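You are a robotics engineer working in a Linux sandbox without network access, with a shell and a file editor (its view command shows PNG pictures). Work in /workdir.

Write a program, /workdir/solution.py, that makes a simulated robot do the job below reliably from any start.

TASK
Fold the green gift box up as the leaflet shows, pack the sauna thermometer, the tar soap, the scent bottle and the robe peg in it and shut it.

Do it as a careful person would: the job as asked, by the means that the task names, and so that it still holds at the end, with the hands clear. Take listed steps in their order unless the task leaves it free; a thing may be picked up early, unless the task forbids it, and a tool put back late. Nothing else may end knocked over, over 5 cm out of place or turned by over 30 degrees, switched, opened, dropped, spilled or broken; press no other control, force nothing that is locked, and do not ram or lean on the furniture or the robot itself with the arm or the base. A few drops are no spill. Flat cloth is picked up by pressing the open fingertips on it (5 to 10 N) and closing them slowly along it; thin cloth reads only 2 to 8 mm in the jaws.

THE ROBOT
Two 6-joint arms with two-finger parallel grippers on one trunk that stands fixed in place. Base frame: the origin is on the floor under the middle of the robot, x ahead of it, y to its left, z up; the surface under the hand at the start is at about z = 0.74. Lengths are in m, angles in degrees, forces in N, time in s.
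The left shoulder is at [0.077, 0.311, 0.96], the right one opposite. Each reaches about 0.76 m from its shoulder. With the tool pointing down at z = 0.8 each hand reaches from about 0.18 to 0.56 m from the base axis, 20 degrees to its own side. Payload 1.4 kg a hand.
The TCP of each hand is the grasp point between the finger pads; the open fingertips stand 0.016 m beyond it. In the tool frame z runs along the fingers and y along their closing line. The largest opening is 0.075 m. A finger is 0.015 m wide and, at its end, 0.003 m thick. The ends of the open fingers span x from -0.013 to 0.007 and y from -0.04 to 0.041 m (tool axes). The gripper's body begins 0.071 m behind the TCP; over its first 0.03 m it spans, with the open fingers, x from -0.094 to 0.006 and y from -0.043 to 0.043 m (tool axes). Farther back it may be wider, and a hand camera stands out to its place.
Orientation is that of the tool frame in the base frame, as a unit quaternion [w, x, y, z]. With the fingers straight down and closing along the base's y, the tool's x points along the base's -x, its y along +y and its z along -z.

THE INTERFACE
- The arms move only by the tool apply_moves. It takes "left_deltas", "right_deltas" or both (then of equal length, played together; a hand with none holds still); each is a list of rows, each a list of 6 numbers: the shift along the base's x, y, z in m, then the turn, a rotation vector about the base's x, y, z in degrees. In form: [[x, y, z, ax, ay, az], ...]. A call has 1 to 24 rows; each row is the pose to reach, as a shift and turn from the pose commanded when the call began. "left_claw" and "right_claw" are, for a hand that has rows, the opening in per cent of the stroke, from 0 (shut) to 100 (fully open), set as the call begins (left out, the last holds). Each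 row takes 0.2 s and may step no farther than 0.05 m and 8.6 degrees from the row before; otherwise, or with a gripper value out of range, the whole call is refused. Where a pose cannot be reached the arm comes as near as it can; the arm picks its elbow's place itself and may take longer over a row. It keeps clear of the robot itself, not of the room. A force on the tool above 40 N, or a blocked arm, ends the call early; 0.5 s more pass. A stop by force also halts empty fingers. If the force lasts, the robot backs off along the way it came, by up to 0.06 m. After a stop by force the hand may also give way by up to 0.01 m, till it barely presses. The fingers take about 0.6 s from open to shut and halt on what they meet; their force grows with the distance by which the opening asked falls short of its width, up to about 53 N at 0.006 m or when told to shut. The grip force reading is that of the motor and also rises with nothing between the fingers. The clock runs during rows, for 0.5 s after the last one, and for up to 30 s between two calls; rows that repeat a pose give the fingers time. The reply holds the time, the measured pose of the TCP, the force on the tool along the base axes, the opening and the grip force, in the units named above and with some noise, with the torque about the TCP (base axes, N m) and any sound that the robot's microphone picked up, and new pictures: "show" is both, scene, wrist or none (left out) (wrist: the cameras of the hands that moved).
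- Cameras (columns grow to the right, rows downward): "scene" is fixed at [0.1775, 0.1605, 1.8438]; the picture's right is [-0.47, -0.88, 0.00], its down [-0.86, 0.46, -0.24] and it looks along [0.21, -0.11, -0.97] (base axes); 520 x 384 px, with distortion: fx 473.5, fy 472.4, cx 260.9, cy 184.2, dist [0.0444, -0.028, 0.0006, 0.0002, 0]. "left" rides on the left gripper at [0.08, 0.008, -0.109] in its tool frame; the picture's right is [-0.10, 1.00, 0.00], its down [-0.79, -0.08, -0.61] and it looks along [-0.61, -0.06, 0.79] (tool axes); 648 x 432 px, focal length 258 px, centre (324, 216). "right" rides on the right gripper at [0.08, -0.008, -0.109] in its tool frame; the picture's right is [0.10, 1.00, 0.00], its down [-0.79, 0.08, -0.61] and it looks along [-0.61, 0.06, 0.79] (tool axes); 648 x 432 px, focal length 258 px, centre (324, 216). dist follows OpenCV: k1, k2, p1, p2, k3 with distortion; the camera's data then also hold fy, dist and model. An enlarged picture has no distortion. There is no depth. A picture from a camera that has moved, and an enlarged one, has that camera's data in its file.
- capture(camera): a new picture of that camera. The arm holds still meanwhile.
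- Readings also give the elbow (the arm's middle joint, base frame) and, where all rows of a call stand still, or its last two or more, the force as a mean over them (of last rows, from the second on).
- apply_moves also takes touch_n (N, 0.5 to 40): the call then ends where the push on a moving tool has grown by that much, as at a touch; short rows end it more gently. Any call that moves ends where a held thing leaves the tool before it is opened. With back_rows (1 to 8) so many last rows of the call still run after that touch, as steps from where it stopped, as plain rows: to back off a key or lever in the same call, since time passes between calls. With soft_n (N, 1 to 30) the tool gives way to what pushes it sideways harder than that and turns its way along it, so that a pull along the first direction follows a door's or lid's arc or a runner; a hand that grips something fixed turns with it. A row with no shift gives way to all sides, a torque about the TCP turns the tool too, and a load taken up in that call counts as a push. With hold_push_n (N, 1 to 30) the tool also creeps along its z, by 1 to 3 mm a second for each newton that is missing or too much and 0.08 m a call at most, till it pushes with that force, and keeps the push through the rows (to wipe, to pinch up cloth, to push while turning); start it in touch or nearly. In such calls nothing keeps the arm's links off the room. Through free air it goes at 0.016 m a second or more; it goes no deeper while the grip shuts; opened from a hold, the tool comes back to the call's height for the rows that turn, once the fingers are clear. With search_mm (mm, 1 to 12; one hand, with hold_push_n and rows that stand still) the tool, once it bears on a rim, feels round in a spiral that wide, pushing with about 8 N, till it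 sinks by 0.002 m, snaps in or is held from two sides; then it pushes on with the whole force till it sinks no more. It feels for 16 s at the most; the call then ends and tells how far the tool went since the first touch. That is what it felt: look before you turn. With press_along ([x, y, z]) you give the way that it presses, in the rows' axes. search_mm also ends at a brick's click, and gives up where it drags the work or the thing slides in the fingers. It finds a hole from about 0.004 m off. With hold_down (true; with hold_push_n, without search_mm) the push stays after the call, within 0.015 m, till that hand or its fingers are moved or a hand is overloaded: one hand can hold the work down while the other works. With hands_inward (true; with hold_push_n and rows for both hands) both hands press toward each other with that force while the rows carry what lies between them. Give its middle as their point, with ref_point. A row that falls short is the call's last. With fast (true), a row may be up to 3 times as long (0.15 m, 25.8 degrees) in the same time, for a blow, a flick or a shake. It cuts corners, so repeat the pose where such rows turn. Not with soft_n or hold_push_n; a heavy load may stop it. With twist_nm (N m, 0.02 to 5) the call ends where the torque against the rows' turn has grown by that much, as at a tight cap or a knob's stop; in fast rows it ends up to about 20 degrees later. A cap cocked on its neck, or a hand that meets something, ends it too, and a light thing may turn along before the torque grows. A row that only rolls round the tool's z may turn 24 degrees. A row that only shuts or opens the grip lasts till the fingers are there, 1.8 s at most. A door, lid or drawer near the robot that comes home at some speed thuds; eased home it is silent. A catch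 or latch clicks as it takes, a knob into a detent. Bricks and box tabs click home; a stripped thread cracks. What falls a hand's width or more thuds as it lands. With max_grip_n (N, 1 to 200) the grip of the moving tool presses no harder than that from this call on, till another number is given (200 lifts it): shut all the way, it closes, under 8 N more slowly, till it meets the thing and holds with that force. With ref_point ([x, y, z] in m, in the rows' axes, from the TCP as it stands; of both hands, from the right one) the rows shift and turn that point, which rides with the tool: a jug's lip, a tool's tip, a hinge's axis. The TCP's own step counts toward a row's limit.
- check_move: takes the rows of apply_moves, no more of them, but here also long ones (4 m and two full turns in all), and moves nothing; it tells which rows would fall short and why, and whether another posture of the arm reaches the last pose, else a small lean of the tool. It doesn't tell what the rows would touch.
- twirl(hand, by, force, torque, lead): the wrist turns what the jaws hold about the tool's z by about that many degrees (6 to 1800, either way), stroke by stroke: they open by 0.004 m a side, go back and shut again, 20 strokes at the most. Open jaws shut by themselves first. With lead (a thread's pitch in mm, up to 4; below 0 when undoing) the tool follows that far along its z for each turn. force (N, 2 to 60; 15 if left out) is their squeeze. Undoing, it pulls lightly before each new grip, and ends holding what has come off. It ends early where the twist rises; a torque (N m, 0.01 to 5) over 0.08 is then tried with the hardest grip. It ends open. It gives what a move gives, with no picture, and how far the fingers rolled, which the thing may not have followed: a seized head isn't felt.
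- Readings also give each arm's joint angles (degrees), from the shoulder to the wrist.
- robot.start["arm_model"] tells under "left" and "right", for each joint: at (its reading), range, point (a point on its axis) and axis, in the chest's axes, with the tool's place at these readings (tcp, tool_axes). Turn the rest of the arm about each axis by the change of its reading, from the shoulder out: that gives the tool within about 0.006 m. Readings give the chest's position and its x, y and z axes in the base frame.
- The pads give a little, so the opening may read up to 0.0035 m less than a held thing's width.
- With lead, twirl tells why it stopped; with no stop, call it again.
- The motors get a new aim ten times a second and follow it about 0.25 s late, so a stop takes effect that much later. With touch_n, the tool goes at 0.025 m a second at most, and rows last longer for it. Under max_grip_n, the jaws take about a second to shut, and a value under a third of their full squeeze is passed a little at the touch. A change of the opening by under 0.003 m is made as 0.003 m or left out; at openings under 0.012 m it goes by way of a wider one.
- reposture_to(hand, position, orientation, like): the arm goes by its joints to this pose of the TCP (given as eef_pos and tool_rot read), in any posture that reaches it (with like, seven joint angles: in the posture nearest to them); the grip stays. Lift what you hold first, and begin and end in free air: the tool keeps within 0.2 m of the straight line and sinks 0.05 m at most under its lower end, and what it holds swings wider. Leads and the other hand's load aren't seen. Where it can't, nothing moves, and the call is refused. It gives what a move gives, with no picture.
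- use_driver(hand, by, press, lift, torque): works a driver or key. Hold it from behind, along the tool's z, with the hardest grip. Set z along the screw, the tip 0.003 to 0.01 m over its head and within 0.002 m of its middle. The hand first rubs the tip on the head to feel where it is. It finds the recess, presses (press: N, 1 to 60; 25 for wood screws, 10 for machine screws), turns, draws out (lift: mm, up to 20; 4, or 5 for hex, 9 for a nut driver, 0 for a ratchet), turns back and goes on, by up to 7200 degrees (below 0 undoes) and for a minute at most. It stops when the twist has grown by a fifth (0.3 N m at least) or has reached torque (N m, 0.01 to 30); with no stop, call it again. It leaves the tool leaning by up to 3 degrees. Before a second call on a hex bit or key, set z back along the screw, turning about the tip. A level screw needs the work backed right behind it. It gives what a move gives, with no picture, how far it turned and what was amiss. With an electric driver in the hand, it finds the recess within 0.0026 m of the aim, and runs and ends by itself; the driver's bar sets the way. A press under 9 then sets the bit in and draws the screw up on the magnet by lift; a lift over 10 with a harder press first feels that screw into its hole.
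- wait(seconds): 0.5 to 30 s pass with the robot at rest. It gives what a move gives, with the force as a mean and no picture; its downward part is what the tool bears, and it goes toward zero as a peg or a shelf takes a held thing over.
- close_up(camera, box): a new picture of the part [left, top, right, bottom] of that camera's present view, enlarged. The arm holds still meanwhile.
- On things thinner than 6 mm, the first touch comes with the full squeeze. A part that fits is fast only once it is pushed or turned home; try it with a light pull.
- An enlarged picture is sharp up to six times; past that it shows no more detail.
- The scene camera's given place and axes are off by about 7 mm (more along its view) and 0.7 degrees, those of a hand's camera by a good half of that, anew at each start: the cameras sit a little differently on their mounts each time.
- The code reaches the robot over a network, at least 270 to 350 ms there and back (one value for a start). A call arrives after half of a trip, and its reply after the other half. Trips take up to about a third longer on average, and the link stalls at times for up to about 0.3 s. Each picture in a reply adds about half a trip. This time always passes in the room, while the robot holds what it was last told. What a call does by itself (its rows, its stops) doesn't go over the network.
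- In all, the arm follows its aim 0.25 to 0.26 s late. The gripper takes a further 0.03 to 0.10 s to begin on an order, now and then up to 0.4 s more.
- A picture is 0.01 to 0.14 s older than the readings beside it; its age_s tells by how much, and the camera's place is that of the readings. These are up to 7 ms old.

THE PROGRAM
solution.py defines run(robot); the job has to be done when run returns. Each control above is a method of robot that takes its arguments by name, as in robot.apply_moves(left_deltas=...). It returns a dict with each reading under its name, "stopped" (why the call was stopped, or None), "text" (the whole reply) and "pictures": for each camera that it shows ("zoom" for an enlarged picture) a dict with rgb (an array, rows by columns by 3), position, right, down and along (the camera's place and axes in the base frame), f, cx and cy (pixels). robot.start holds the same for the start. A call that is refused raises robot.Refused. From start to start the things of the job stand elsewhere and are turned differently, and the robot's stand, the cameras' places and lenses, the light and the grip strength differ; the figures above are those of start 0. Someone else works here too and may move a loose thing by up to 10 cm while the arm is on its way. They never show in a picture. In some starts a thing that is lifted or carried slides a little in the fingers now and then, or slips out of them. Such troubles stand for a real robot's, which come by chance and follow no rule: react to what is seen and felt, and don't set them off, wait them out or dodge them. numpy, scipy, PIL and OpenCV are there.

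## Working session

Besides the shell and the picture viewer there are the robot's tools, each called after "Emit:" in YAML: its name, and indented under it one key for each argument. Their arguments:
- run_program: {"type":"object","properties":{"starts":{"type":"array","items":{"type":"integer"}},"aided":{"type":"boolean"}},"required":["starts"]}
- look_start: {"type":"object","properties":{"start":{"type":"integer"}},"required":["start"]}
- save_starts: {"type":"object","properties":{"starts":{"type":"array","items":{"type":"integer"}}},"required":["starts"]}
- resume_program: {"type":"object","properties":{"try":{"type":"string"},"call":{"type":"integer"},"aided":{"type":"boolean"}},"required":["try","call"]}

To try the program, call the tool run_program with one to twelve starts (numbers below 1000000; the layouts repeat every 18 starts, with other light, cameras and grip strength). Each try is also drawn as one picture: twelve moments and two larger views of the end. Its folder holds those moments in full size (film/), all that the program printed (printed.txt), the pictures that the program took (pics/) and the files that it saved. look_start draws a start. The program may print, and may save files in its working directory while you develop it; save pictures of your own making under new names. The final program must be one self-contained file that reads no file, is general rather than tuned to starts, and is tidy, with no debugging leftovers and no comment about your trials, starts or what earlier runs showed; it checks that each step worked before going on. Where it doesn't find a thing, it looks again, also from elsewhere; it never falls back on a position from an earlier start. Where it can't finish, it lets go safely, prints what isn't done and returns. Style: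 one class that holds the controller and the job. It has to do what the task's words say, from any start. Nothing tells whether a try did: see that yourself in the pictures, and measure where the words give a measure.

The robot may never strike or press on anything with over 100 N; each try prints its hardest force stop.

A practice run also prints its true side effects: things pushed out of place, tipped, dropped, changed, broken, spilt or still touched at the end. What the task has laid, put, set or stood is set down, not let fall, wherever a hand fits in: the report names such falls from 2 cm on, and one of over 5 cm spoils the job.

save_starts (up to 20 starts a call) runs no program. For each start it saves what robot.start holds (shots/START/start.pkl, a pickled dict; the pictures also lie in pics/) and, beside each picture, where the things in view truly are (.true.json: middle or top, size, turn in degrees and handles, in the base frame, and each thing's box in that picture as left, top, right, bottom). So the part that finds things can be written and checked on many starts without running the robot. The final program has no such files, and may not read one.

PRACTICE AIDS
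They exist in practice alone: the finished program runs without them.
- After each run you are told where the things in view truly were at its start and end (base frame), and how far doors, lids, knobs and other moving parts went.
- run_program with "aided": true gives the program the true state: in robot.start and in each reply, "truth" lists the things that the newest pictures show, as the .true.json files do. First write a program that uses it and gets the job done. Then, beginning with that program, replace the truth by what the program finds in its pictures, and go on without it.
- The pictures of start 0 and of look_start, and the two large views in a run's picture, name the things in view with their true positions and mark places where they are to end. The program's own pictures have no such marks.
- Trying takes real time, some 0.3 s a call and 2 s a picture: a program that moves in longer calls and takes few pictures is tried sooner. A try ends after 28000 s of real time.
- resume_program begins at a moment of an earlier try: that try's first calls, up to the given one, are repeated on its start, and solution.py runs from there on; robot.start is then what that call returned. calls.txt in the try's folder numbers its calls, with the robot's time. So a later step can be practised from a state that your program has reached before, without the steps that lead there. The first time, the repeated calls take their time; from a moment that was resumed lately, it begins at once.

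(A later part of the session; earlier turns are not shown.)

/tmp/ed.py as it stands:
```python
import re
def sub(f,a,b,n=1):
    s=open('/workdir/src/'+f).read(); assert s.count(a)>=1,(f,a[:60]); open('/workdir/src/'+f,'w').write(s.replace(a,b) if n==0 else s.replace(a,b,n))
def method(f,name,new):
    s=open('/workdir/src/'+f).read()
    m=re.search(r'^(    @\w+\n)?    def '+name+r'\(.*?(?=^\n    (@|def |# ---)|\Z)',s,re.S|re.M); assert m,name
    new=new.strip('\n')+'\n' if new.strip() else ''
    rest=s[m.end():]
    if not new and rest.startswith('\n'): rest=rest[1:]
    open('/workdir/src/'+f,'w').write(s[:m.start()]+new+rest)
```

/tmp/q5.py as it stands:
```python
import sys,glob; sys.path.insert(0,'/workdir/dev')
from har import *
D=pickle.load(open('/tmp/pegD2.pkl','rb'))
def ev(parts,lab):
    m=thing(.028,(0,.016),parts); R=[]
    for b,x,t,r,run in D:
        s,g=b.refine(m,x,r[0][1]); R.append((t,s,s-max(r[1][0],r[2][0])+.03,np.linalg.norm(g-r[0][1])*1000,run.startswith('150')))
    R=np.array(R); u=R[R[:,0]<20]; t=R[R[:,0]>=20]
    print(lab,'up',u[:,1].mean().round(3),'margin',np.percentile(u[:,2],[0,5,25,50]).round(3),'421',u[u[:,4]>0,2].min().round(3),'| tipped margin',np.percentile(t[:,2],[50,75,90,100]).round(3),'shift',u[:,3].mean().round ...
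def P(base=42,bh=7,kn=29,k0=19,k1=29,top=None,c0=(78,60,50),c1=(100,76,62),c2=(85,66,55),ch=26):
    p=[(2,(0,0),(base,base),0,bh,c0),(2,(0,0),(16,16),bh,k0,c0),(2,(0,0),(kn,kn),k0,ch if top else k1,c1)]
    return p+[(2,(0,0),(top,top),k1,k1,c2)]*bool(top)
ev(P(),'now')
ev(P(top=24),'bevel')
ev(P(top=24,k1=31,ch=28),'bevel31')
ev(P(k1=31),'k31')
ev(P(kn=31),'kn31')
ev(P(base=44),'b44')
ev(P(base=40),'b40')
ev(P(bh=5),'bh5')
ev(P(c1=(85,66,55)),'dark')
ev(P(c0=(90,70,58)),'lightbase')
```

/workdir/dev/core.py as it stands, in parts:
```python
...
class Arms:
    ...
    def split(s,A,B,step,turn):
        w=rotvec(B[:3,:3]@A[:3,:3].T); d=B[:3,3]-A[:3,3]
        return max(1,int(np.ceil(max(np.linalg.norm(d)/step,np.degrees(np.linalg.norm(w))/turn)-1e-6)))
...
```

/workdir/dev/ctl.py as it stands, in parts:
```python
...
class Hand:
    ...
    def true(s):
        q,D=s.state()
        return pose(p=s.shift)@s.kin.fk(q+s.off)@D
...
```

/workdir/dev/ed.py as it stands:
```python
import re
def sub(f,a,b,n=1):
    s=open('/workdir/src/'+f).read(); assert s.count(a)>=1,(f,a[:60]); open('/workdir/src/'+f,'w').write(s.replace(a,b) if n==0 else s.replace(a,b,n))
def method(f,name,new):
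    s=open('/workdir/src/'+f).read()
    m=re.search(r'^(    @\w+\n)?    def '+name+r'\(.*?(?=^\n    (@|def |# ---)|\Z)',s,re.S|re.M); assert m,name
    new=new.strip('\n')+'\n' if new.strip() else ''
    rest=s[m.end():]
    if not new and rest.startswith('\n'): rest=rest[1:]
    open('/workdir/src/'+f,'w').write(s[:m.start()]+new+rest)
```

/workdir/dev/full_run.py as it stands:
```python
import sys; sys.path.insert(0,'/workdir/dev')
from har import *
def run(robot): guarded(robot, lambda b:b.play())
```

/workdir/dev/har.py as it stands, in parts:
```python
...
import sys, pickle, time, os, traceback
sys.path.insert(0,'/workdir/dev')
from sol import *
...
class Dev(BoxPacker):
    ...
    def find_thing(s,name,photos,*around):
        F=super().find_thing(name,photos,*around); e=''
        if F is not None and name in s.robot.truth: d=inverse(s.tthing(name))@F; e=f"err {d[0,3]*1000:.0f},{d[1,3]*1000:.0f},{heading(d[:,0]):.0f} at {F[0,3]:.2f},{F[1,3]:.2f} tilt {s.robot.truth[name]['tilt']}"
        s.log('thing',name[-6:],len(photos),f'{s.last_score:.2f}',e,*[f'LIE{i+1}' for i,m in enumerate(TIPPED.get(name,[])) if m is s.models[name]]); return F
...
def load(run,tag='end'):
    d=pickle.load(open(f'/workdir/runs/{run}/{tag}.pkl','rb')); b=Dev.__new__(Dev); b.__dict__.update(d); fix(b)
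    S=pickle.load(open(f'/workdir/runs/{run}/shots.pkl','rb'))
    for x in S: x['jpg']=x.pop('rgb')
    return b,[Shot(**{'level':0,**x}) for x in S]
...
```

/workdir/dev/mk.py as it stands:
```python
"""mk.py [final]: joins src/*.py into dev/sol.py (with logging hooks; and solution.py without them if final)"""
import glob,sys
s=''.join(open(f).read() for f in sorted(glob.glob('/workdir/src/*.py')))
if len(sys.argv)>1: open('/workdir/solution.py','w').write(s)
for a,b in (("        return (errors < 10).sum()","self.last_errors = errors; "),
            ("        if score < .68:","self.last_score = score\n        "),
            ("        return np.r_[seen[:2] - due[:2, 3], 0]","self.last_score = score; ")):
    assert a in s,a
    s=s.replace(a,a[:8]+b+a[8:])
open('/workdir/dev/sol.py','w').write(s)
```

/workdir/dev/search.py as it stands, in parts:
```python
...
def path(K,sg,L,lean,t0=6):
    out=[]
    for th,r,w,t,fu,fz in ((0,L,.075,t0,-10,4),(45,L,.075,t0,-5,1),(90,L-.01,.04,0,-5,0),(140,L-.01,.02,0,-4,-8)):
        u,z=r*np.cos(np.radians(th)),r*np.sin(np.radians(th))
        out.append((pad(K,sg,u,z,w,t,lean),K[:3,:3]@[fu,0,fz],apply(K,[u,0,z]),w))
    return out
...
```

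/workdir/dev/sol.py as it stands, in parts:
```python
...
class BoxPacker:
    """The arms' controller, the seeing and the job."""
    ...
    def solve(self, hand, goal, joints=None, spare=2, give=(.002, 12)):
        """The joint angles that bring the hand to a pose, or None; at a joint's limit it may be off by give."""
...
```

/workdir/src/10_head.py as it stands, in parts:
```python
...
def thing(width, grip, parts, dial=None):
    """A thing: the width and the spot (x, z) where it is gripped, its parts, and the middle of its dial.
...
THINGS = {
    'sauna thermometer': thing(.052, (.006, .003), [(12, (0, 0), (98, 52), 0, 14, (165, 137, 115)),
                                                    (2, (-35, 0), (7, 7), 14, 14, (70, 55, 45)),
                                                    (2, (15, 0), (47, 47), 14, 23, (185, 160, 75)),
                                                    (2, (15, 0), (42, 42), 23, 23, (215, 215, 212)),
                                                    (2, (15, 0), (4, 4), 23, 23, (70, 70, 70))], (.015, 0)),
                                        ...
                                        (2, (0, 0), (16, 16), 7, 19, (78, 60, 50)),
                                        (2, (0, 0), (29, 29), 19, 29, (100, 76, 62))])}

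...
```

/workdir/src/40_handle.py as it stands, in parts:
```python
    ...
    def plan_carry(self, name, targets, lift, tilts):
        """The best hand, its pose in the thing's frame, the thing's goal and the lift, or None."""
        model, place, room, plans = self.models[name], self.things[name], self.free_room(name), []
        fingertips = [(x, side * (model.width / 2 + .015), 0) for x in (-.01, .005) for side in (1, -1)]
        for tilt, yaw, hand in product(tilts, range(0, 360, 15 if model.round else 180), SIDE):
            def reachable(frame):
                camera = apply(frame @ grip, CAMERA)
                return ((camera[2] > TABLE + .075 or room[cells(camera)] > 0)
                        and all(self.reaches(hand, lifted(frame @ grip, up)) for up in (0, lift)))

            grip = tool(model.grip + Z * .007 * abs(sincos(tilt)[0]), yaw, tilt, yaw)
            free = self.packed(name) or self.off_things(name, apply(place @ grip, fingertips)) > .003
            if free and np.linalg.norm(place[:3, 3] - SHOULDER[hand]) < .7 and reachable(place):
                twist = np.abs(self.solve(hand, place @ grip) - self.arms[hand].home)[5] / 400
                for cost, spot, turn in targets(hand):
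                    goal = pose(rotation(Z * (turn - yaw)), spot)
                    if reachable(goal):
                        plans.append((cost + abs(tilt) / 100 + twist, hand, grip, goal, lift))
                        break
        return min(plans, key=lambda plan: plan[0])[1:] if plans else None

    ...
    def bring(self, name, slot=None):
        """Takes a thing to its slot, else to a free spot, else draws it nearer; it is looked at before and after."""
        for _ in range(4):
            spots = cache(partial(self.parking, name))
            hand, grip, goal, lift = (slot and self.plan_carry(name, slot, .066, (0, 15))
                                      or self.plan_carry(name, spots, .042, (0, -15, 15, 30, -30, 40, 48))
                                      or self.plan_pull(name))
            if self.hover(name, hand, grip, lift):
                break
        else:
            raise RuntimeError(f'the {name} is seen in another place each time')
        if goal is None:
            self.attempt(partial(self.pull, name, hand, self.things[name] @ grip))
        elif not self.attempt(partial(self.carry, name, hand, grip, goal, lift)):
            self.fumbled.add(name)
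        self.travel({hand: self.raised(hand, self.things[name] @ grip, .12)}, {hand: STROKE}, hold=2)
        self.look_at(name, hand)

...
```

```bash
cd /workdir && sed -i '/^ev(/d' /tmp/q5.py && cat >> /tmp/q5.py <<'E'
ev(P(kn=32,k1=30),'32/30')
ev(P(kn=32,k1=31),'32/31')
ev(P(kn=32,k1=30,base=43),'32/30/43')
ev(P(kn=32,k1=30,base=44,bh=6),'32/30/44')
ev(P(kn=33,k1=30,base=43),'33/30/43')
ev(P(kn=32,k1=30,top=26,ch=27),'32/30 bevel')
ev(P(kn=32,k1=31,top=26,ch=28,base=43),'32/31 bevel 43')
ev(P(kn=32,k1=30,k0=16),'32/30 k0=16')
ev(P(kn=32,k1=30,k0=22),'32/30 k0=22')
E
time python3 /tmp/q5.py; grep -h -A12 '"robe peg"' shots/*/pics/000_scene.true.json 2>/dev/null | head -30 | tr -d '\n '
```

```text
32/30 up 0.865 margin [0.017 0.051 0.08  0.094] 421 0.017 | tipped margin [-0.138 -0.089 -0.054 -0.011] shift 1.14
32/31 up 0.861 margin [0.015 0.047 0.075 0.091] 421 0.015 | tipped margin [-0.135 -0.091 -0.051 -0.013] shift 1.44
32/30/43 up 0.861 margin [0.016 0.05  0.074 0.092] 421 0.016 | tipped margin [-0.135 -0.085 -0.042 -0.011] shift 0.97
32/30/44 up 0.85 margin [0.011 0.041 0.062 0.083] 421 0.011 | tipped margin [-0.134 -0.069 -0.028 -0.019] shift 0.63
33/30/43 up 0.861 margin [0.014 0.052 0.073 0.092] 421 0.014 | tipped margin [-0.136 -0.083 -0.041 -0.015] shift 1.13
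32/30 bevel up 0.878 margin [0.047 0.065 0.097 0.117] 421 0.047 | tipped margin [-0.096 -0.073 -0.044  0.011] shift 0.35
32/31 bevel 43 up 0.88 margin [0.057 0.074 0.1   0.117] 421 0.057 | tipped margin [-0.092 -0.059 -0.029  0.012] shift 0.44
32/30 k0=16 up 0.865 margin [0.017 0.052 0.08  0.095] 421 0.017 | tipped margin [-0.138 -0.091 -0.055 -0.01 ] shift 1.15
32/30 k0=22 up 0.864 margin [0.016 0.05  0.079 0.093] 421 0.016 | tipped margin [-0.138 -0.087 -0.052 -0.011] shift 1.15
{"time_s":0.0,"things":[{"name":"greengiftbox","centre":[0.347,0.009,0.741],"size":[0.203,0.163,0.003],"yaw":-166.0,"tilt":0,"foot_top_z":[0.74,0.743],"box":[227,156,336,265]},{"name":"saunathermometer","centre":[0.52,0.206,0.752],"size":[0.098,0.052,0.024],"yaw":115.0,"tilt":0,"foot_top_z":[0.74,0.764],"box":[152,162,193,205]},{"name":"greengiftboxinside","top":[0.348,0.008,0.743],"size":[0.176,0.126],"yaw":-166.0},{"name":"tarsoap","centre":[0.466,0.365,0.752],"size":[0.07,0.045,0.024],"yaw":-55.0,"tilt":0,"foot_top_z":[0.74,0.764],"box":[103,217,137,253]},{"name":"scentbottle","centre":[0.255,-0.38,0.752],"size":[0.087,0.032,0.024],"yaw":-120.0,"tilt":0,"foot_top_z":[0.74,0.764],"box":[423,158,462,173]},{"name":"robepeg","centre":[0.385,-0.379,0.755],"size":[0.042,0.042,0.031],"yaw":104.0,"tilt":0,"foot_top_z":[0.74,0.771],"box":[402,112,422,131]},{"name":"greengiftboxlid","centre":[0.396,-0.191,0.741],"moves":"turns","axis":[-0.97,-0.24,0.0],"pivot":[0.378,-0.117,0.741],"now":0.0,"shut_open":[90.0,0.0],"box":[293,116,394,203]},{"name":"greengiftboxrightlidwing","centre":[0.285,-0.222,0.741],"handles":[[0.274,-0.236,0.741]],"moves":"turns","axis":[-0.24,0.97,0.0],"pivot":[0.302,-0.214,0.741],"now":0.0,"shut_open":[90.0,0.0],"box":[351,163,399,204]},{"name":"greengiftboxbackwall","centre":[0.372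,-0.094,0.741],"moves":"turns","axis":[-0.97,-0.24,0.0],"pivot":[0.367,-0.07,0.741],"now":-0.0,"shut_open":[90.0,0.0],"box":[278,144,351,217]},{"name":"greengiftboxrightbackear","centre":[0.25,-0.123,0.741],"handles":[[0.259,-0.142,0.741]],"moves":"turns","axis":[-0.97,-0.24,0.0],"pivot":[0.243,-0.097,0.741],"now":0.0,"shut_open":[90.0,0.0],"box":[336,204,362,233]},{"name":"greengiftboxlidflap","centre":[0.419,-0.284,0.741],"handles":[[0.422,-0.296,0.741]],"moves":"turns","axis":[-0.97,-0.24,0.0],"pivot":[0.414,-0.265,0.741],"now":0.0,"shut_open":[90.0,0.0],"box":[367,131,400,159]},{"name":"greengiftboxleftlidwing","centre":[0.509,-0.167,0.741],"handles":[[0.525,-0.174,0.741]],"moves":"turns","axis":[0.24,-0.97,0.0],"pivot":[0.491,-0.168,0.741],"now":0.0,"shut_open":[90.0,0.0],"box":[293,101,326,143]},{"name":"greengiftboxleftbackear","centre":[0.494,-0.063,0.741],"handles":[[0.49,-0.085,0.741]],"moves":"turns","axis":[-0.97,-0.24,0.0],"pivot":[0.488,-0.037,0.741],"now":0.0,"shut_open":[90.0,0.0],"box":[263,132,292,156]},{"name":"greengiftboxrightside","centre":[0.225,-0.021,0.741],"moves":"turns","axis":[-0.24,0.97,0.0],"pivot":[0.249,-0.015,0.741],"now":0.0,"shut_open":[90.0,0.0],"box":[285,218,349,280]},{"name":"greengiftboxleftside","centre":[0.469,0.039,0.741],"moves":"turns","axis":[0.24,-0.97,0.0],"pivot":[0.446,0.033,0.741],"now":0.0,"shut_open":[90.0,0.0],"box":[214,143,276,199]},{"name":"greengiftboxfrontwall","centre":[0.322,0.112,0.741],"moves":"turns","axis":[0.97,0.24,0.0],"pivot":[0.328,0.088,0.741],"now":-0.0,"shut_open":[90.0,0.0],"box":[211,200,284,280]}]}--{"time_s":0.0,"things":[{"name":"greengiftbox","centre":[0.334,-0.017,0.741],"size":[0.203,0.163,0.003],"yaw":-4.0,"tilt":0,"foot_top_z":[0.74,0.743],"box":[245,156,349,217]},{"name":"saunathermometer","centre":[0.341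,0.368,0.752],"size":[0.098,0.052,0.024],"yaw":136.0,"tilt":0,"foot_top_z":[0.74,0.764],"box":[227,297,284,361]},{"name":"greengiftboxinside","top":[0.334,-0.016,0.743],"size":[0.176,0.126],"yaw":-4.0},{"name":"tarsoap","centre":[0.502,0.288,0.752],"size":[0.07,0.045,0.024],"yaw":4.0,"tilt":0,"foot_top_z":[0.74,0.764],"box":[157,254,201,286]},{"name":"scentbottle","centre":[0.358,-0.509,0.752],"size":[0.087,0.032,0.024],"yaw":-128.0,"tilt":0,"foot_top_z":[0.74,0.764],"box":[304,79,326,91]},{"name":"robepeg","centre":[0.424,-0.341,0.755],"size":[0.042,0.042,0.031],"yaw":-98.0,"tilt":0,"foot_top_z":[0.74,0.771]},{"name":"greengiftboxwalltop","centre":[0.325,-0.15,0.741],"moves":"turns","axis":[-1.0,0.06,0.0],"pivot":[0.326,-0.147,0.741],"now":-0.0,"shut_open":[90.0,0.0],"box":[273,144,351,158]},{"name":"greengiftboxinnerwall","centre":[0.324,-0.177,0.741],"handles":[[0.323,-0.193,0.741]],"moves":"turns","axis":[-1.0,0.06,0.0],"pivot":[0.325,-0.153,0.741],"now":0.0,"shut_open":[90.0,0.0],"box":[273,137,352,157]},{"name":"greengiftboxbackwall","centre":[0.34,0.088,0.741],"moves":"turns","axis":[1.0,-0.06,0.0],"pivot":[0.339,0.064,0.741],"now":-0.0,"shut_open":[90.0,0.0],"box":[238,198,337,233]},{"name":"greengiftboxfrontwall","centre":[0.327,-0.123,0.741],"moves":"turns","axis":[-1.0,0.06,0.0],"pivot":[0.329,-0.099,0.741],"now":-0.0,"shut_open":[90.0,0.0],"box":[266,145,352,170]},{"name":"greengiftboxlid","centre":[0.346,0.189,0.741],"moves":"turns","axis":[1.0,-0.06,0.0],"pivot":[0.342,0.112,0.741],"now":0.0,"shut_open":[90.0,0.0],"box":[213,213,331,292]},{"name":"greengiftboxrightfrontear","centre":[0.452,-0.132,0.741],"handles":[[0.447,-0.155,0.741]],"moves":"turns","axis":[-1.0,0.06,0.0],"pivot":[0.455,-0.103,0.741],"now":-0.0,"shut_open":[90.0,0.0],"box":[248,141,271,156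]},{"name":"greengiftboxleftbackear","centre":[0.215,0.095,0.741],"handles":[[0.226,0.115,0.741]],"moves":"turns","axis":[1.0,-0.06,0.0],"pivot":[0.212,0.069,0.741],"now":0.0,"shut_open":[90.0,0.0],"box":[335,215,360,238]},{"name":"greengiftboxleftlidwing","centre":[0.231,0.199,0.741],"handles":[[0.218,0.211,0.741]],"moves":"turns","axis":[0.06,1.0,0.0],"pivot":[0.249,0.195,0.741],"now":0.0,"shut_open":[90.0,0.0],"box":[317,234,347,290]},{"name":"greengiftboxrightbackear","centre":[0.465,0.08,0.741],"handles":[[0.462,0.101,0.741]],"moves":"turns","axis":[1.0,-0.06,0.0],"pivot":[0.464,0.053,0.741],"now":0.0,"shut_open":[90.0,0.0],"box":[221,193,244,213]},{"name":"greengiftboxrightlidwing","centre":[0.462,0.185,0.741],"handles":[[0.476,0.195,0.741]],"moves":"turns","axis":[-0.06,-1.0,0.0],"pivot":[0.443,0.183,0.741],"now":0.0,"shut_open":[90.0,0.0],"box":[198,214,239,265]}]}--{"time_s":0.0,"things":[{"name":"greengiftbox","centre":[0.371,-0.048,0.741],"size":[0.203,0.163,0.003],"yaw":-178.0,"tilt":0,"foot_top_z":[0.74,0.743],"box":[188,164,279,216]},{"name":"saunathermometer","centre":[0.454,0.31,0.752],"size":[0.098,0.052,0.024],"yaw":174.0,"tilt":0,"foot_top_z":[0.74,0.764]},{"name":"greengiftboxinside","top":[0.371,-0.05,0.743],"size":[0.176,0.126],"yaw":-178.0},{"name":"tarsoap","centre":[0.556,0.216,0.752],"size":[0.07,0.045,0.024],"yaw":-146.0,"tilt":0,"foot_top_z":[0.74,0.764],"box":[265,117,291,134]},{"name":"scentbottle","centre":[0.398,-0.431,0.752],"size":[0.087,0.032,0.024],"yaw":-150.0,"tilt":0,"foot_top_z":[0.74,0.764],"box":[257,291,301,333]},{"name":"robepeg","centre":[0.629,-0.374,0.755],"size":[0.042,0.042,0.031],"yaw":-124.0,"tilt":0,"foot_top_z":[0.74,0.771],"box":[372,256,394,280]},{"name":"greengiftboxwalltop","centre":[0.366,0.085,0.741],"moves":"turns","axis":[1.0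,0.04,0.0],"pivot":[0.366,0.082,0.741],"now":-0.0,"shut_open":[90.0,0.0],"box":[187,154,258,165]},{"name":"greengiftboxinnerwall","centre":[0.365,0.112,0.741],"handles":[[0.364,0.128,0.741]],"moves":"turns","axis":[1.0,0.04,0.0],"pivot":[0.366,0.088,0.741],"now":-0.0,"shut_open":[90.0,0.0],"box":[187,149,257,164]},{"name":"greengiftboxbackwall","centre":[0.375,-0.154,0.741],"moves":"turns","axis":[-1.0,-0.04,0.0],"pivot":[0.374,-0.13,0.741],"now":-0.0,"shut_open":[90.0,0.0],"box":[195,202,285,231]},{"name":"greengiftboxfrontwall","centre":[0.367,0.058,0.741],"moves":"turns","axis":[1.0,0.04,0.0],"pivot":[0.368,0.034,0.741],"now":-0.0,"shut_open":[90.0,0.0],"box":[186,154,263,175]},{"name":"greengiftboxlid","centre":[0.378,-0.254,0.741],"moves":"turns","axis":[-1.0,-0.04,0.0],"pivot":[0.376,-0.177,0.741],"now":0.0,"shut_open":[90.0,0.0],"box":[199,216,304,285]},{"name":"greengiftboxrightfrontear","centre":[0.241,0.055,0.741],"handles":[[0.245,0.078,0.741]],"moves":"turns","axis":[1.0,0.04,0.0],"pivot":[0.242,0.025,0.741],"now":-0.0,"shut_open":[90.0,0.0],"box":[170,164,187,178]},{"name":"greengiftboxrightbackear","centre":[0.249,-0.158,0.741],"handles":[[0.254,-0.178,0.741]],"moves":"turns","axis":[-1.0,-0.04,0.0],"pivot":[0.247,-0.131,0.741],"now":0.0,"shut_open":[90.0,0.0],"box":[175,215,196,235]},{"name":"greengiftboxrightlidwing","centre":[0.263,-0.262,0.741],"handles":[[0.25,-0.273,0.741]],"moves":"turns","axis":[-0.04,1.0,0.0],"pivot":[0.282,-0.258,0.741],"now":0.0,"shut_open":[90.0,0.0],"box":[184,231,209,282]},{"name":"greengiftboxleftlidwing","centre":[0.494,-0.253,0.741],"handles":[[0.508,-0.263,0.741]],"moves":"turns","axis":[0.04,-1.0,0.0],"pivot":[0.475,-0.251,0.741],"now":0.0,"shut_open":[90.0,0.0],"box":[284,216,319,263]},{"name":"greengiftboxlidflap","centre":[0.382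,-0.35,0.741],"handles":[[0.383,-0.362,0.741]],"moves":"turns","axis":[-1.0,-0.04,0.0],"pivot":[0.381,-0.33,0.741],"now":0.0,"shut_open":[90.0,0.0],"box":[212,265,302,300]}]}--{"time_s":0.0,"things":[{"name":"greengiftbox","centre":[0.365,-0.073,0.741],"size":[0.203,0.163,0.003],"yaw":163.0,"tilt":0,"foot_top_z":[0.74,0.743],"box":[234,176,311,225]},{"name":"saunathermometer","centre":[0.505,0.329,0.752],"size":[0.098,0.052,0.024],"yaw":37.0,"tilt":0,"foot_top_z":[0.74,0.764],"box":[249,103,265,118]},{"name":"greengiftboxinside","top":[0.364,-0.075,0.743],"size":[0.176,0.126],"yaw":163.0},{"name":"tarsoap","centre":[0.295,0.256,0.752],"size":[0.07,0.045,0.024],"yaw":-58.0,"tilt":0,"foot_top_z":[0.74,0.764],"box":[214,127,224,143]},{"name":"scentbottle","centre":[0.448,-0.431,0.752],"size":[0.087,0.032,0.024],"yaw":-119.0,"tilt":0,"foot_top_z":[0.74,0.764],"box":[355,276,372,314]},{"name":"robepeg","centre":[0.493,-0.339,0.755],"size":[0.042,0.042,0.031],"yaw":128.0,"tilt":0,"foot_top_z":[0.74,0.771],"box":[349,248,367,266]},{"name":"greengiftboxrightfrontear","centre":[0.275,0.066,0.741],"handles":[[0.286,0.086,0.741]],"moves":"turns","axis":[0.96,-0.29,0.0],"pivot":[0.266,0.038,0.741],"now":-0.0,"shut_open":[90.0,0.0],"box":[219,168,234,183]},{"name":"greengiftboxinnerwall","centre":[0.41,0.081,0.741],"handles":[[0.415,0.096,0.741]],"moves":"turns","axis":[0.96,-0.29,0.0],"pivot":[0.404,0.058,0.741],"now":-0.0,"shut_open":[90.0,0.0],"box":[234,154,294,168]},{"name":"greengiftboxwalltop","centre":[0.403,0.055,0.741],"moves":"turns","axis":[0.96,-0.29,0.0],"pivot":[0.402,0.051,0.741],"now":-0.0,"shut_open":[90.0,0.0],"box":[234,166,265,169]},{"name":"greengiftboxbackwall","centre":[0.334,-0.174,0.741],"moves":"turns","axis":[-0.96,0.29,0.0],"pivot":[0.341,-0.151,0.741],"now":-0.0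,"shut_open":[90.0,0.0],"box":[238,219,314,241]},{"name":"greengiftboxfrontwall","centre":[0.395,0.029,0.741],"moves":"turns","axis":[0.96,-0.29,0.0],"pivot":[0.388,0.005,0.741],"now":-0.0,"shut_open":[90.0,0.0],"box":[233,168,300,181]},{"name":"greengiftboxrightbackear","centre":[0.214,-0.138,0.741],"handles":[[0.213,-0.159,0.741]],"moves":"turns","axis":[-0.96,0.29,0.0],"pivot":[0.221,-0.112,0.741],"now":0.0,"shut_open":[90.0,0.0],"box":[221,224,238,243]},{"name":"greengiftboxlid","centre":[0.306,-0.271,0.741],"moves":"turns","axis":[-0.96,0.29,0.0],"pivot":[0.328,-0.197,0.741],"now":0.0,"shut_open":[90.0,0.0],"box":[240,234,325,295]},{"name":"greengiftboxrightlidwing","centre":[0.194,-0.241,0.741],"handles":[[0.178,-0.247,0.741]],"moves":"turns","axis":[0.29,0.96,0.0],"pivot":[0.213,-0.243,0.741],"now":0.0,"shut_open":[90.0,0.0],"box":[227,242,245,291]},{"name":"greengiftboxrightside","centre":[0.244,-0.037,0.741],"moves":"turns","axis":[0.29,0.96,0.0],"pivot":[0.267,-0.044,0.741],"now":0.0,"shut_open":[90.0,0.0],"box":[219,182,238,226]},{"name":"greengiftboxleftbackear","centre":[0.455,-0.209,0.741],"handles":[[0.44,-0.226,0.741]],"moves":"turns","axis":[-0.96,0.29,0.0],"pivot":[0.463,-0.184,0.741],"now":0.0,"shut_open":[90.0,0.0],"box":[311,216,329,235]}]}--{"time_s":0.0,"things":[{"name":"greengiftbox","centre":[0.404,0.191,0.741],"size":[0.203,0.163,0.003],"yaw":-172.0,"tilt":0,"foot_top_z":[0.74,0.743],"box":[131,175,237,260]},{"name":"saunathermometer","centre":[0.599,0.398,0.752],"size":[0.098,0.052,0.024],"yaw":109.0,"tilt":0,"foot_top_z":[0.74,0.764],"box":[150,122,190,144]},{"name":"greengiftboxinside","top":[0.404,0.189,0.743],"size":[0.176,0.126],"yaw":-172.0},{"name":"tarsoap","centre":[0.409,0.433,0.752],"size":[0.07,0.045,0.024],"yaw":-102.0,"tilt":0,"foot_top_z":[0.74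,0.764],"box":[93,157,125,184]},{"name":"scentbottle","centre":[0.44,-0.223,0.752],"size":[0.087,0.032,0.024],"yaw":104.0,"tilt":0,"foot_top_z":[0.74,0.764],"box":[335,273,379,298]},{"name":"robepeg","centre":[0.558,-0.327,0.755],"size":[0.042,0.042,0.031],"yaw":171.0,"tilt":0,"foot_top_z":[0.74,0.771]},{"name":"greengiftboxrightfrontear","centre":[0.265,0.28,0.741],"handles":[[0.266,0.303,0.741]],"moves":"turns","axis":[0.99,0.14,0.0],"pivot":[0.269,0.251,0.741],"now":-0.0,"shut_open":[90.0,0.0],"box":[100,228,132,251]},{"name":"greengiftboxrightside","centre":[0.28,0.174,0.741],"moves":"turns","axis":[-0.14,0.99,0.0],"pivot":[0.304,0.177,0.741],"now":0.0,"shut_open":[90.0,0.0],"box":[120,235,194,278]},{"name":"greengiftboxfrontwall","centre":[0.39,0.295,0.741],"moves":"turns","axis":[0.99,0.14,0.0],"pivot":[0.393,0.271,0.741],"now":-0.0,"shut_open":[90.0,0.0],"box":[112,169,178,235]},{"name":"greengiftboxwalltop","centre":[0.386,0.323,0.741],"moves":"turns","axis":[0.99,0.14,0.0],"pivot":[0.387,0.319,0.741],"now":-0.0,"shut_open":[90.0,0.0],"box":[111,169,160,227]},{"name":"greengiftboxinnerwall","centre":[0.383,0.349,0.741],"handles":[[0.38,0.365,0.741]],"moves":"turns","axis":[0.99,0.14,0.0],"pivot":[0.386,0.326,0.741],"now":-0.0,"shut_open":[90.0,0.0],"box":[95,164,159,226]},{"name":"greengiftboxrightbackear","centre":[0.294,0.069,0.741],"handles":[[0.301,0.05,0.741]],"moves":"turns","axis":[-0.99,-0.14,0.0],"pivot":[0.29,0.096,0.741],"now":0.0,"shut_open":[90.0,0.0],"box":[183,261,216,283]},{"name":"greengiftboxbackwall","centre":[0.419,0.086,0.741],"moves":"turns","axis":[-0.99,-0.14,0.0],"pivot":[0.415,0.11,0.741],"now":-0.0,"shut_open":[90.0,0.0],"box":[195,195,256,269]},{"name":< truncated 14541 characters >.33,0.741],"now":-0.0,"shut_open":[90.0,0.0],"box":[233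,147,260,170]},{"name":"greengiftboxrightbackear","centre":[0.283,0.099,0.741],"handles":[[0.303,0.092,0.741]],"moves":"turns","axis":[-0.51,-0.86,0.0],"pivot":[0.259,0.112,0.741],"now":0.0,"shut_open":[90.0,0.0],"box":[232,239,259,263]},{"name":"greengiftboxlid","centre":[0.434,0.155,0.741],"moves":"turns","axis":[-0.51,-0.86,0.0],"pivot":[0.368,0.194,0.741],"now":0.0,"shut_open":[90.0,0.0],"box":[261,214,363,300]}]}--{"time_s":0.0,"things":[{"name":"greengiftbox","centre":[0.35,0.085,0.741],"size":[0.203,0.163,0.003],"yaw":165.0,"tilt":0,"foot_top_z":[0.74,0.743],"box":[224,172,304,227]},{"name":"saunathermometer","centre":[0.409,0.457,0.752],"size":[0.098,0.052,0.024],"yaw":-136.0,"tilt":0,"foot_top_z":[0.74,0.764]},{"name":"greengiftboxinside","top":[0.349,0.083,0.743],"size":[0.176,0.126],"yaw":165.0},{"name":"tarsoap","centre":[0.53,0.381,0.752],"size":[0.07,0.045,0.024],"yaw":133.0,"tilt":0,"foot_top_z":[0.74,0.764],"box":[147,246,165,262]},{"name":"scentbottle","centre":[0.516,-0.092,0.752],"size":[0.087,0.032,0.024],"yaw":-89.0,"tilt":0,"foot_top_z":[0.74,0.764],"box":[239,135,257,157]},{"name":"robepeg","centre":[0.389,-0.323,0.755],"size":[0.042,0.042,0.031],"yaw":-73.0,"tilt":0,"foot_top_z":[0.74,0.771],"box":[305,109,317,121]},{"name":"greengiftboxlidflap","centre":[0.273,-0.207,0.741],"handles":[[0.27,-0.219,0.741]],"moves":"turns","axis":[-0.97,0.25,0.0],"pivot":[0.278,-0.188,0.741],"now":0.0,"shut_open":[90.0,0.0],"box":[303,134,352,168]},{"name":"greengiftboxleftlidwing","centre":[0.408,-0.147,0.741],"handles":[[0.418,-0.161,0.741]],"moves":"turns","axis":[-0.25,-0.97,0.0],"pivot":[0.391,-0.139,0.741],"now":0.0,"shut_open":[90.0,0.0],"box":[272,136,301,163]},{"name":"greengiftboxlid","centre":[0.297,-0.115,0.741],"moves":"turns","axis":[-0.97,0.25,0.0],"pivot":[0.317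,-0.04,0.741],"now":0.0,"shut_open":[90.0,0.0],"box":[272,139,350,194]},{"name":"greengiftboxrightfrontear","centre":[0.255,0.221,0.741],"handles":[[0.265,0.242,0.741]],"moves":"turns","axis":[0.97,-0.25,0.0],"pivot":[0.247,0.193,0.741],"now":-0.0,"shut_open":[90.0,0.0]},{"name":"greengiftboxinnerwall","centre":[0.39,0.24,0.741],"handles":[[0.394,0.255,0.741]],"moves":"turns","axis":[0.97,-0.25,0.0],"pivot":[0.384,0.217,0.741],"now":-0.0,"shut_open":[90.0,0.0],"box":[200,216,234,241]},{"name":"greengiftboxrightlidwing","centre":[0.185,-0.088,0.741],"handles":[[0.169,-0.095,0.741]],"moves":"turns","axis":[0.25,0.97,0.0],"pivot":[0.203,-0.09,0.741],"now":0.0,"shut_open":[90.0,0.0],"box":[343,170,351,178]},{"name":"greengiftboxwalltop","centre":[0.383,0.214,0.741],"moves":"turns","axis":[0.97,-0.25,0.0],"pivot":[0.382,0.21,0.741],"now":-0.0,"shut_open":[90.0,0.0],"box":[212,214,237,236]},{"name":"greengiftboxfrontwall","centre":[0.376,0.187,0.741],"moves":"turns","axis":[0.97,-0.25,0.0],"pivot":[0.37,0.164,0.741],"now":-0.0,"shut_open":[90.0,0.0],"box":[212,203,253,234]},{"name":"greengiftboxleftbackear","centre":[0.444,-0.049,0.741],"handles":[[0.43,-0.066,0.741]],"moves":"turns","axis":[-0.97,0.25,0.0],"pivot":[0.452,-0.023,0.741],"now":0.0,"shut_open":[90.0,0.0],"box":[250,157,272,172]},{"name":"greengiftboxbackwall","centre":[0.323,-0.017,0.741],"moves":"turns","axis":[-0.97,0.25,0.0],"pivot":[0.329,0.006,0.741],"now":-0.0,"shut_open":[90.0,0.0],"box":[262,164,316,203]}]}--{"time_s":0.0,"things":[{"name":"greengiftbox","centre":[0.283,0.065,0.741],"size":[0.203,0.163,0.003],"yaw":171.0,"tilt":0,"foot_top_z":[0.74,0.743],"box":[146,137,253,243]},{"name":"saunathermometer","centre":[0.444,0.355,0.752],"size":[0.098,0.052,0.024],"yaw":-81.0,"tilt":0,"foot_top_z":[0.74,0.764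],"box":[65,85,108,111]},{"name":"greengiftboxinside","top":[0.283,0.063,0.743],"size":[0.176,0.126],"yaw":171.0},{"name":"tarsoap","centre":[0.264,0.345,0.752],"size":[0.07,0.045,0.024],"yaw":167.0,"tilt":0,"foot_top_z":[0.74,0.764],"box":[50,155,87,193]},{"name":"scentbottle","centre":[0.508,-0.36,0.752],"size":[0.087,0.032,0.024],"yaw":28.0,"tilt":0,"foot_top_z":[0.74,0.764],"box":[401,107,428,147]},{"name":"robepeg","centre":[0.347,-0.393,0.755],"size":[0.042,0.042,0.031],"yaw":-178.0,"tilt":0,"foot_top_z":[0.74,0.771],"box":[409,190,430,210]},{"name":"greengiftboxfrontwall","centre":[0.299,0.169,0.741],"moves":"turns","axis":[0.99,-0.15,0.0],"pivot":[0.295,0.145,0.741],"now":-0.0,"shut_open":[90.0,0.0],"box":[124,129,182,222]},{"name":"greengiftboxwalltop","centre":[0.303,0.196,0.741],"moves":"turns","axis":[0.99,-0.15,0.0],"pivot":[0.302,0.193,0.741],"now":-0.0,"shut_open":[90.0,0.0],"box":[122,130,161,214]},{"name":"greengiftboxinnerwall","centre":[0.307,0.223,0.741],"handles":[[0.309,0.238,0.741]],"moves":"turns","axis":[0.99,-0.15,0.0],"pivot":[0.303,0.199,0.741],"now":-0.0,"shut_open":[90.0,0.0],"box":[103,125,159,213]},{"name":"greengiftboxleftfrontear","centre":[0.423,0.152,0.741],"handles":[[0.417,0.176,0.741]],"moves":"turns","axis":[0.99,-0.15,0.0],"pivot":[0.419,0.123,0.741],"now":-0.0,"shut_open":[90.0,0.0],"box":[160,114,191,136]},{"name":"greengiftboxleftside","centre":[0.407,0.046,0.741],"moves":"turns","axis":[-0.15,-0.99,0.0],"pivot":[0.383,0.049,0.741],"now":0.0,"shut_open":[90.0,0.0],"box":[184,118,259,159]},{"name":"greengiftboxrightfrontear","centre":[0.175,0.19,0.741],"handles":[[0.182,0.211,0.741]],"moves":"turns","axis":[0.99,-0.15,0.0],"pivot":[0.17,0.161,0.741],"now":-0.0,"shut_open":[90.0,0.0],"box":[117,215,147,228]},{"name":"greengiftboxrightside","centre":[0.159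,0.083,0.741],"moves":"turns","axis":[0.15,0.99,0.0],"pivot":[0.182,0.08,0.741],"now":0.0,"shut_open":[90.0,0.0],"box":[145,223,182,235]},{"name":"greengiftboxbackwall","centre":[0.267,-0.04,0.741],"moves":"turns","axis":[-0.99,0.15,0.0],"pivot":[0.271,-0.016,0.741],"now":-0.0,"shut_open":[90.0,0.0],"box":[222,160,273,247]},{"name":"greengiftboxleftbackear","centre":[0.391,-0.058,0.741],"handles":[[0.379,-0.077,0.741]],"moves":"turns","axis":[-0.99,0.15,0.0],"pivot":[0.396,-0.032,0.741],"now":0.0,"shut_open":[90.0,0.0],"box":[252,141,281,167]},{"name":"greengiftboxlidflap","centre":[0.238,-0.234,0.741],"handles":[[0.236,-0.247,0.741]],"moves":"turns","axis":[-0.99,0.15,0.0],"pivot":[0.241,-0.215,0.741],"now":0.0,"shut_open":[90.0,0.0],"box":[319,193,356,265]}]}--{"time_s":0.0,"things":[{"name":"greengiftbox","centre":[0.392,-0.123,0.741],"size":[0.203,0.163,0.003],"yaw":171.0,"tilt":0,"foot_top_z":[0.74,0.743],"box":[235,184,339,248]},{"name":"saunathermometer","centre":[0.467,0.199,0.752],"size":[0.098,0.052,0.024],"yaw":-40.0,"tilt":0,"foot_top_z":[0.74,0.764],"box":[182,283,227,335]},{"name":"greengiftboxinside","top":[0.392,-0.125,0.743],"size":[0.176,0.126],"yaw":171.0},{"name":"tarsoap","centre":[0.35,0.219,0.752],"size":[0.07,0.045,0.024],"yaw":15.0,"tilt":0,"foot_top_z":[0.74,0.764],"box":[238,317,280,349]},{"name":"scentbottle","centre":[0.566,-0.317,0.752],"size":[0.087,0.032,0.024],"yaw":102.0,"tilt":0,"foot_top_z":[0.74,0.764],"box":[242,147,255,169]},{"name":"robepeg","centre":[0.469,-0.534,0.755],"size":[0.042,0.042,0.031],"yaw":0.0,"tilt":0,"foot_top_z":[0.74,0.771]},{"name":"greengiftboxrightfrontear","centre":[0.284,0.002,0.741],"handles":[[0.292,0.024,0.741]],"moves":"turns","axis":[0.99,-0.15,0.0],"pivot":[0.279,-0.027,0.741],"now":-0.0,"shut_open":[90.0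,0.0],"box":[307,247,336,271]},{"name":"greengiftboxrightside","centre":[0.268,-0.104,0.741],"moves":"turns","axis":[0.15,0.99,0.0],"pivot":[0.292,-0.108,0.741],"now":0.0,"shut_open":[90.0,0.0],"box":[316,207,357,254]},{"name":"greengiftboxfrontwall","centre":[0.408,-0.019,0.741],"moves":"turns","axis":[0.99,-0.15,0.0],"pivot":[0.404,-0.043,0.741],"now":-0.0,"shut_open":[90.0,0.0],"box":[224,220,315,263]},{"name":"greengiftboxwalltop","centre":[0.412,0.008,0.741],"moves":"turns","axis":[0.99,-0.15,0.0],"pivot":[0.411,0.005,0.741],"now":-0.0,"shut_open":[90.0,0.0],"box":[225,232,306,263]},{"name":"greengiftboxinnerwall","centre":[0.416,0.035,0.741],"handles":[[0.418,0.05,0.741]],"moves":"turns","axis":[0.99,-0.15,0.0],"pivot":[0.413,0.012,0.741],"now":-0.0,"shut_open":[90.0,0.0],"box":[214,234,305,279]},{"name":"greengiftboxlidflap","centre":[0.347,-0.422,0.741],"handles":[[0.345,-0.434,0.741]],"moves":"turns","axis":[-0.99,0.15,0.0],"pivot":[0.349,-0.403,0.741],"now":0.0,"shut_open":[90.0,0.0],"box":[299,147,358,165]},{"name":"greengiftboxrightbackear","centre":[0.252,-0.208,0.741],"handles":[[0.253,-0.229,0.741]],"moves":"turns","axis":[-0.99,0.15,0.0],"pivot":[0.255,-0.182,0.741],"now":0.0,"shut_open":[90.0,0.0],"box":[340,195,361,212]},{"name":"greengiftboxrightlidwing","centre":[0.246,-0.313,0.741],"handles":[[0.231,-0.322,0.741]],"moves":"turns","axis":[0.15,0.99,0.0],"pivot":[0.265,-0.313,0.741],"now":0.0,"shut_open":[90.0,0.0],"box":[344,168,371,195]},{"name":"greengiftboxbackwall","centre":[0.376,-0.228,0.741],"moves":"turns","axis":[-0.99,0.15,0.0],"pivot":[0.38,-0.204,0.741],"now":-0.0,"shut_open":[90.0,0.0],"box":[266,175,345,206]},{"name":"greengiftboxlid","centre":[0.361,-0.327,0.741],"moves":"turns","axis":[-0.99,0.15,0.0],"pivot":[0.372,-0.251,0.741],"now":0.0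,"shut_open":[90.0,0.0],"box":[275,150,360,195]}]}--{"time_s":0.0,"things":[{"name":"greengiftbox","centre":[0.439,0.141,0.741],"size":[0.203,0.163,0.003],"yaw":165.0,"tilt":0,"foot_top_z":[0.74,0.743],"box":[214,183,305,249]},{"name":"saunathermometer","centre":[0.452,0.487,0.752],"size":[0.098,0.052,0.024],"yaw":131.0,"tilt":0,"foot_top_z":[0.74,0.764],"box":[176,292,205,341]},{"name":"greengiftboxinside","top":[0.438,0.139,0.743],"size":[0.176,0.126],"yaw":165.0},{"name":"tarsoap","centre":[0.348,0.497,0.752],"size":[0.07,0.045,0.024],"yaw":-70.0,"tilt":0,"foot_top_z":[0.74,0.764],"box":[216,320,242,358]},{"name":"scentbottle","centre":[0.321,-0.305,0.752],"size":[0.087,0.032,0.024],"yaw":-9.0,"tilt":0,"foot_top_z":[0.74,0.764],"box":[329,126,355,141]},{"name":"robepeg","centre":[0.514,-0.332,0.755],"size":[0.042,0.042,0.031],"yaw":-39.0,"tilt":0,"foot_top_z":[0.74,0.771],"box":[287,110,298,122]},{"name":"greengiftboxrightside","centre":[0.318,0.174,0.741],"moves":"turns","axis":[0.27,0.96,0.0],"pivot":[0.341,0.168,0.741],"now":0.0,"shut_open":[90.0,0.0],"box":[270,213,318,258]},{"name":"greengiftboxrightfrontear","centre":[0.346,0.278,0.741],"handles":[[0.356,0.299,0.741]],"moves":"turns","axis":[0.96,-0.27,0.0],"pivot":[0.338,0.25,0.741],"now":-0.0,"shut_open":[90.0,0.0],"box":[256,249,284,271]},{"name":"greengiftboxrightlidwing","centre":[0.272,-0.03,0.741],"handles":[[0.256,-0.037,0.741]],"moves":"turns","axis":[0.27,0.96,0.0],"pivot":[0.29,-0.032,0.741],"now":0.0,"shut_open":[90.0,0.0],"box":[314,175,347,202]},{"name":"greengiftboxfrontwall","centre":[0.467,0.243,0.741],"moves":"turns","axis":[0.96,-0.27,0.0],"pivot":[0.46,0.219,0.741],"now":-0.0,"shut_open":[90.0,0.0],"box":[201,211,269,261]},{"name":"greengiftboxrightbackear","centre":[0.29,0.073,0.741],"handles":[[0.288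,0.052,0.741]],"moves":"turns","axis":[-0.96,0.27,0.0],"pivot":[0.296,0.099,0.741],"now":0.0,"shut_open":[90.0,0.0],"box":[306,202,325,221]},{"name":"greengiftboxwalltop","centre":[0.474,0.269,0.741],"moves":"turns","axis":[0.96,-0.27,0.0],"pivot":[0.473,0.266,0.741],"now":-0.0,"shut_open":[90.0,0.0],"box":[201,222,256,262]},{"name":"greengiftboxinnerwall","centre":[0.481,0.295,0.741],"handles":[[0.485,0.31,0.741]],"moves":"turns","axis":[0.96,-0.27,0.0],"pivot":[0.475,0.272,0.741],"now":-0.0,"shut_open":[90.0,0.0],"box":[189,223,255,274]},{"name":"greengiftboxlid","centre":[0.384,-0.058,0.741],"moves":"turns","axis":[-0.96,0.27,0.0],"pivot":[0.404,0.016,0.741],"now":0.0,"shut_open":[90.0,0.0],"box":[285,149,340,202]},{"name":"greengiftboxlidflap","centre":[0.358,-0.151,0.741],"handles":[[0.355,-0.162,0.741]],"moves":"turns","axis":[-0.96,0.27,0.0],"pivot":[0.364,-0.132,0.741],"now":0.0,"shut_open":[90.0,0.0],"box":[292,145,341,173]},{"name":"greengiftboxbackwall","centre":[0.411,0.039,0.741],"moves":"turns","axis":[-0.96,0.27,0.0],"pivot":[0.417,0.062,0.741],"now":-0.0,"shut_open":[90.0,0.0],"box":[258,173,314,212]}]}--{"time_s":0.0,"things":[{"name":"greengiftbox","centre":[0.339,0.028,0.741],"size":[0.203,0.163,0.003],"yaw":-161.0,"tilt":0,"foot_top_z":[0.74,0.743],"box":[227,137,319,203]},{"name":"saunathermometer","centre":[0.472,0.338,0.752],"size":[0.098,0.052,0.024],"yaw":115.0,"tilt":0,"foot_top_z":[0.74,0.764],"box":[148,237,165,241]},{"name":"greengiftboxinside","top":[0.339,0.026,0.743],"size":[0.176,0.126],"yaw":-161.0},{"name":"tarsoap","centre":[0.53,0.205,0.752],"size":[0.07,0.045,0.024],"yaw":-64.0,"tilt":0,"foot_top_z":[0.74,0.764],"box":[154,183,177,215]},{"name":"scentbottle","centre":[0.543,-0.381,0.752],"size":[0.087,0.032,0.024],"yaw":51.0,"tilt":0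,"foot_top_z":[0.74,0.764],"box":[250,18,277,36]},{"name":"robepeg","centre":[0.35,-0.356,0.755],"size":[0.042,0.042,0.031],"yaw":-102.0,"tilt":0,"foot_top_z":[0.74,0.771],"box":[321,47,333,64]},{"name":"greengiftboxrightbackear","centre":[0.255,-0.113,0.741],"handles":[[0.265,-0.131,0.741]],"moves":"turns","axis":[-0.94,-0.33,0.0],"pivot":[0.245,-0.087,0.741],"now":0.0,"shut_open":[90.0,0.0],"box":[320,127,337,146]},{"name":"greengiftboxbackwall","centre":[0.373,-0.072,0.741],"moves":"turns","axis":[-0.94,-0.33,0.0],"pivot":[0.365,-0.049,0.741],"now":-0.0,"shut_open":[90.0,0.0],"box":[236,122,319,143]},{"name":"greengiftboxrightlidwing","centre":[0.298,-0.208,0.741],"handles":[[0.289,-0.223,0.741]],"moves":"turns","axis":[-0.33,0.94,0.0],"pivot":[0.315,-0.199,0.741],"now":0.0,"shut_open":[90.0,0.0],"box":[317,82,333,126]},{"name":"greengiftboxlid","centre":[0.406,-0.167,0.741],"moves":"turns","axis":[-0.94,-0.33,0.0],"pivot":[0.381,-0.095,0.741],"now":0.0,"shut_open":[90.0,0.0],"box":[239,75,319,127]},{"name":"greengiftboxrightside","centre":[0.22,-0.013,0.741],"moves":"turns","axis":[-0.33,0.94,0.0],"pivot":[0.243,-0.005,0.741],"now":0.0,"shut_open":[90.0,0.0],"box":[316,145,337,203]},{"name":"greengiftboxlidflap","centre":[0.438,-0.258,0.741],"handles":[[0.442,-0.269,0.741]],"moves":"turns","axis":[-0.94,-0.33,0.0],"pivot":[0.431,-0.239,0.741],"now":0.0,"shut_open":[90.0,0.0],"box":[247,64,316,80]},{"name":"greengiftboxleftbackear","centre":[0.492,-0.031,0.741],"handles":[[0.489,-0.053,0.741]],"moves":"turns","axis":[-0.94,-0.33,0.0],"pivot":[0.484,-0.005,0.741],"now":0.0,"shut_open":[90.0,0.0],"box":[217,119,237,138]},{"name":"greengiftboxleftlidwing","centre":[0.516,-0.132,0.741],"handles":[[0.533,-0.138,0.741]],"moves":"turns","axis":[0.33,-0.94,0.0],"pivot":[0.498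,-0.135,0.741],"now":0.0,"shut_open":[90.0,0.0],"box":[227,77,245,120]},{"name":"greengiftboxleftside","centre":[0.457,0.069,0.741],"moves":"turns","axis":[0.33,-0.94,0.0],"pivot":[0.435,0.061,0.741],"now":0.0,"shut_open":[90.0,0.0],"box":[207,137,236,195]},{"name":"greengiftboxrightfrontear","centre":[0.185,0.088,0.741],"handles":[[0.181,0.111,0.741]],"moves":"turns","axis":[0.94,0.33,0.0],"pivot":[0.194,0.06,0.741],"now":-0.0,"shut_open":[90.0,0.0]}]}--
real	0m34.296s
user	0m33.528s
sys	0m0.932s
```

```bash
cd /workdir && cp -r src bak/src_0530
python3 - <<'E'
import sys; sys.path.insert(0,'/workdir/dev')
from ed import *
sub('10_head.py',"""                                        (2, (0, 0), (29, 29), 19, 29, (100, 76, 62))])}""","""                                        (2, (0, 0), (32, 32), 19, 28, (100, 76, 62)),
                                        (2, (0, 0), (26, 26), 31, 31, (85, 66, 55))])}""")
sub('40_handle.py',"""                twist = np.abs(self.solve(hand, place @ grip) - self.arms[hand].home)[5] / 400
""","""                joints = self.solve(hand, place @ grip)
                strain = abs(joints[5] - self.arms[hand].home[5]) / 400 + max(0, 45 - joints[2]) / 100
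""")
sub('40_handle.py',"abs(tilt) / 100 + twist,","abs(tilt) / 100 + strain,")
sub('40_handle.py',"""        else:
            raise RuntimeError(f'the {name} is seen in another place each time')""","""        else:
            self.fumbled.discard(name)
            raise RuntimeError(f'the {name} looks different from each side')""")
E
python3 dev/mk.py; diff -r bak/src_0530 src
cat > /tmp/q6.py <<'E'
import sys,glob,re; sys.path.insert(0,'/workdir/dev')
from har import *
name='robe peg'
old=thing(.028,(0,.016),[(2,(0,0),(42,42),0,7,(78,60,50)),(2,(0,0),(16,16),7,19,(78,60,50)),(2,(0,0),(29,29),19,29,(100,76,62))]); new=THINGS[name]
for f in sorted(glob.glob('/workdir/runs/148_*/s0.pkl'))[:6]:
    run=f.split('/')[3]; b,S=load(run,'s0')
    ph=[x for x in S if 'survey' in x.where and x.n<100][-10:]
    was=b.things[name]; o=[]
    for m in (old,new):
        THINGS[name]=m; b.robot=None
        F=BoxPacker.find_thing(b,name,ph); o.append((round(float(b.last_score),2),None if F is None else ((F-was)[:2,3]*1000).round(1).tolist()))
    print(run,o,flush=True)
E
time python3 /tmp/q6.py
```

```text
diff -r bak/src_0530/10_head.py src/10_head.py
292c292,293
<                                         (2, (0, 0), (29, 29), 19, 29, (100, 76, 62))])}
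---
>                                         (2, (0, 0), (32, 32), 19, 28, (100, 76, 62)),
>                                         (2, (0, 0), (26, 26), 31, 31, (85, 66, 55))])}
diff -r bak/src_0530/40_handle.py src/40_handle.py
169c169,170
<                 twist = np.abs(self.solve(hand, place @ grip) - self.arms[hand].home)[5] / 400
---
>                 joints = self.solve(hand, place @ grip)
>                 strain = abs(joints[5] - self.arms[hand].home[5]) / 400 + max(0, 45 - joints[2]) / 100
173c174
<                         plans.append((cost + abs(tilt) / 100 + twist, hand, grip, goal, lift))
---
>                         plans.append((cost + abs(tilt) / 100 + strain, hand, grip, goal, lift))
287c288,289
<             raise RuntimeError(f'the {name} is seen in another place each time')
---
>             self.fumbled.discard(name)
>             raise RuntimeError(f'the {name} looks different from each side')
148_start403 [(0.85, [0.0, 0.0]), (0.88, [-0.3, -0.3])]
148_start405 [(0.87, [0.0, 0.0]), (0.9, [-0.6, 0.0])]
148_start406 [(0.86, [0.0, 0.0]), (0.89, [-0.5, 0.0])]
148_start407 [(0.86, [0.0, 0.0]), (0.9, [-0.1, 0.0])]
148_start408 [(0.87, [0.0, 0.0]), (0.9, [-0.5, 0.0])]
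148_start409 [(0.86, [0.0, 0.0]), (0.89, [-0.1, 0.0])]
real	0m27.277s
user	0m27.448s
sys	0m0.170s
```

```bash
cd /workdir && cp dev/full_run.py solution.py
```

```text
(no output)
```

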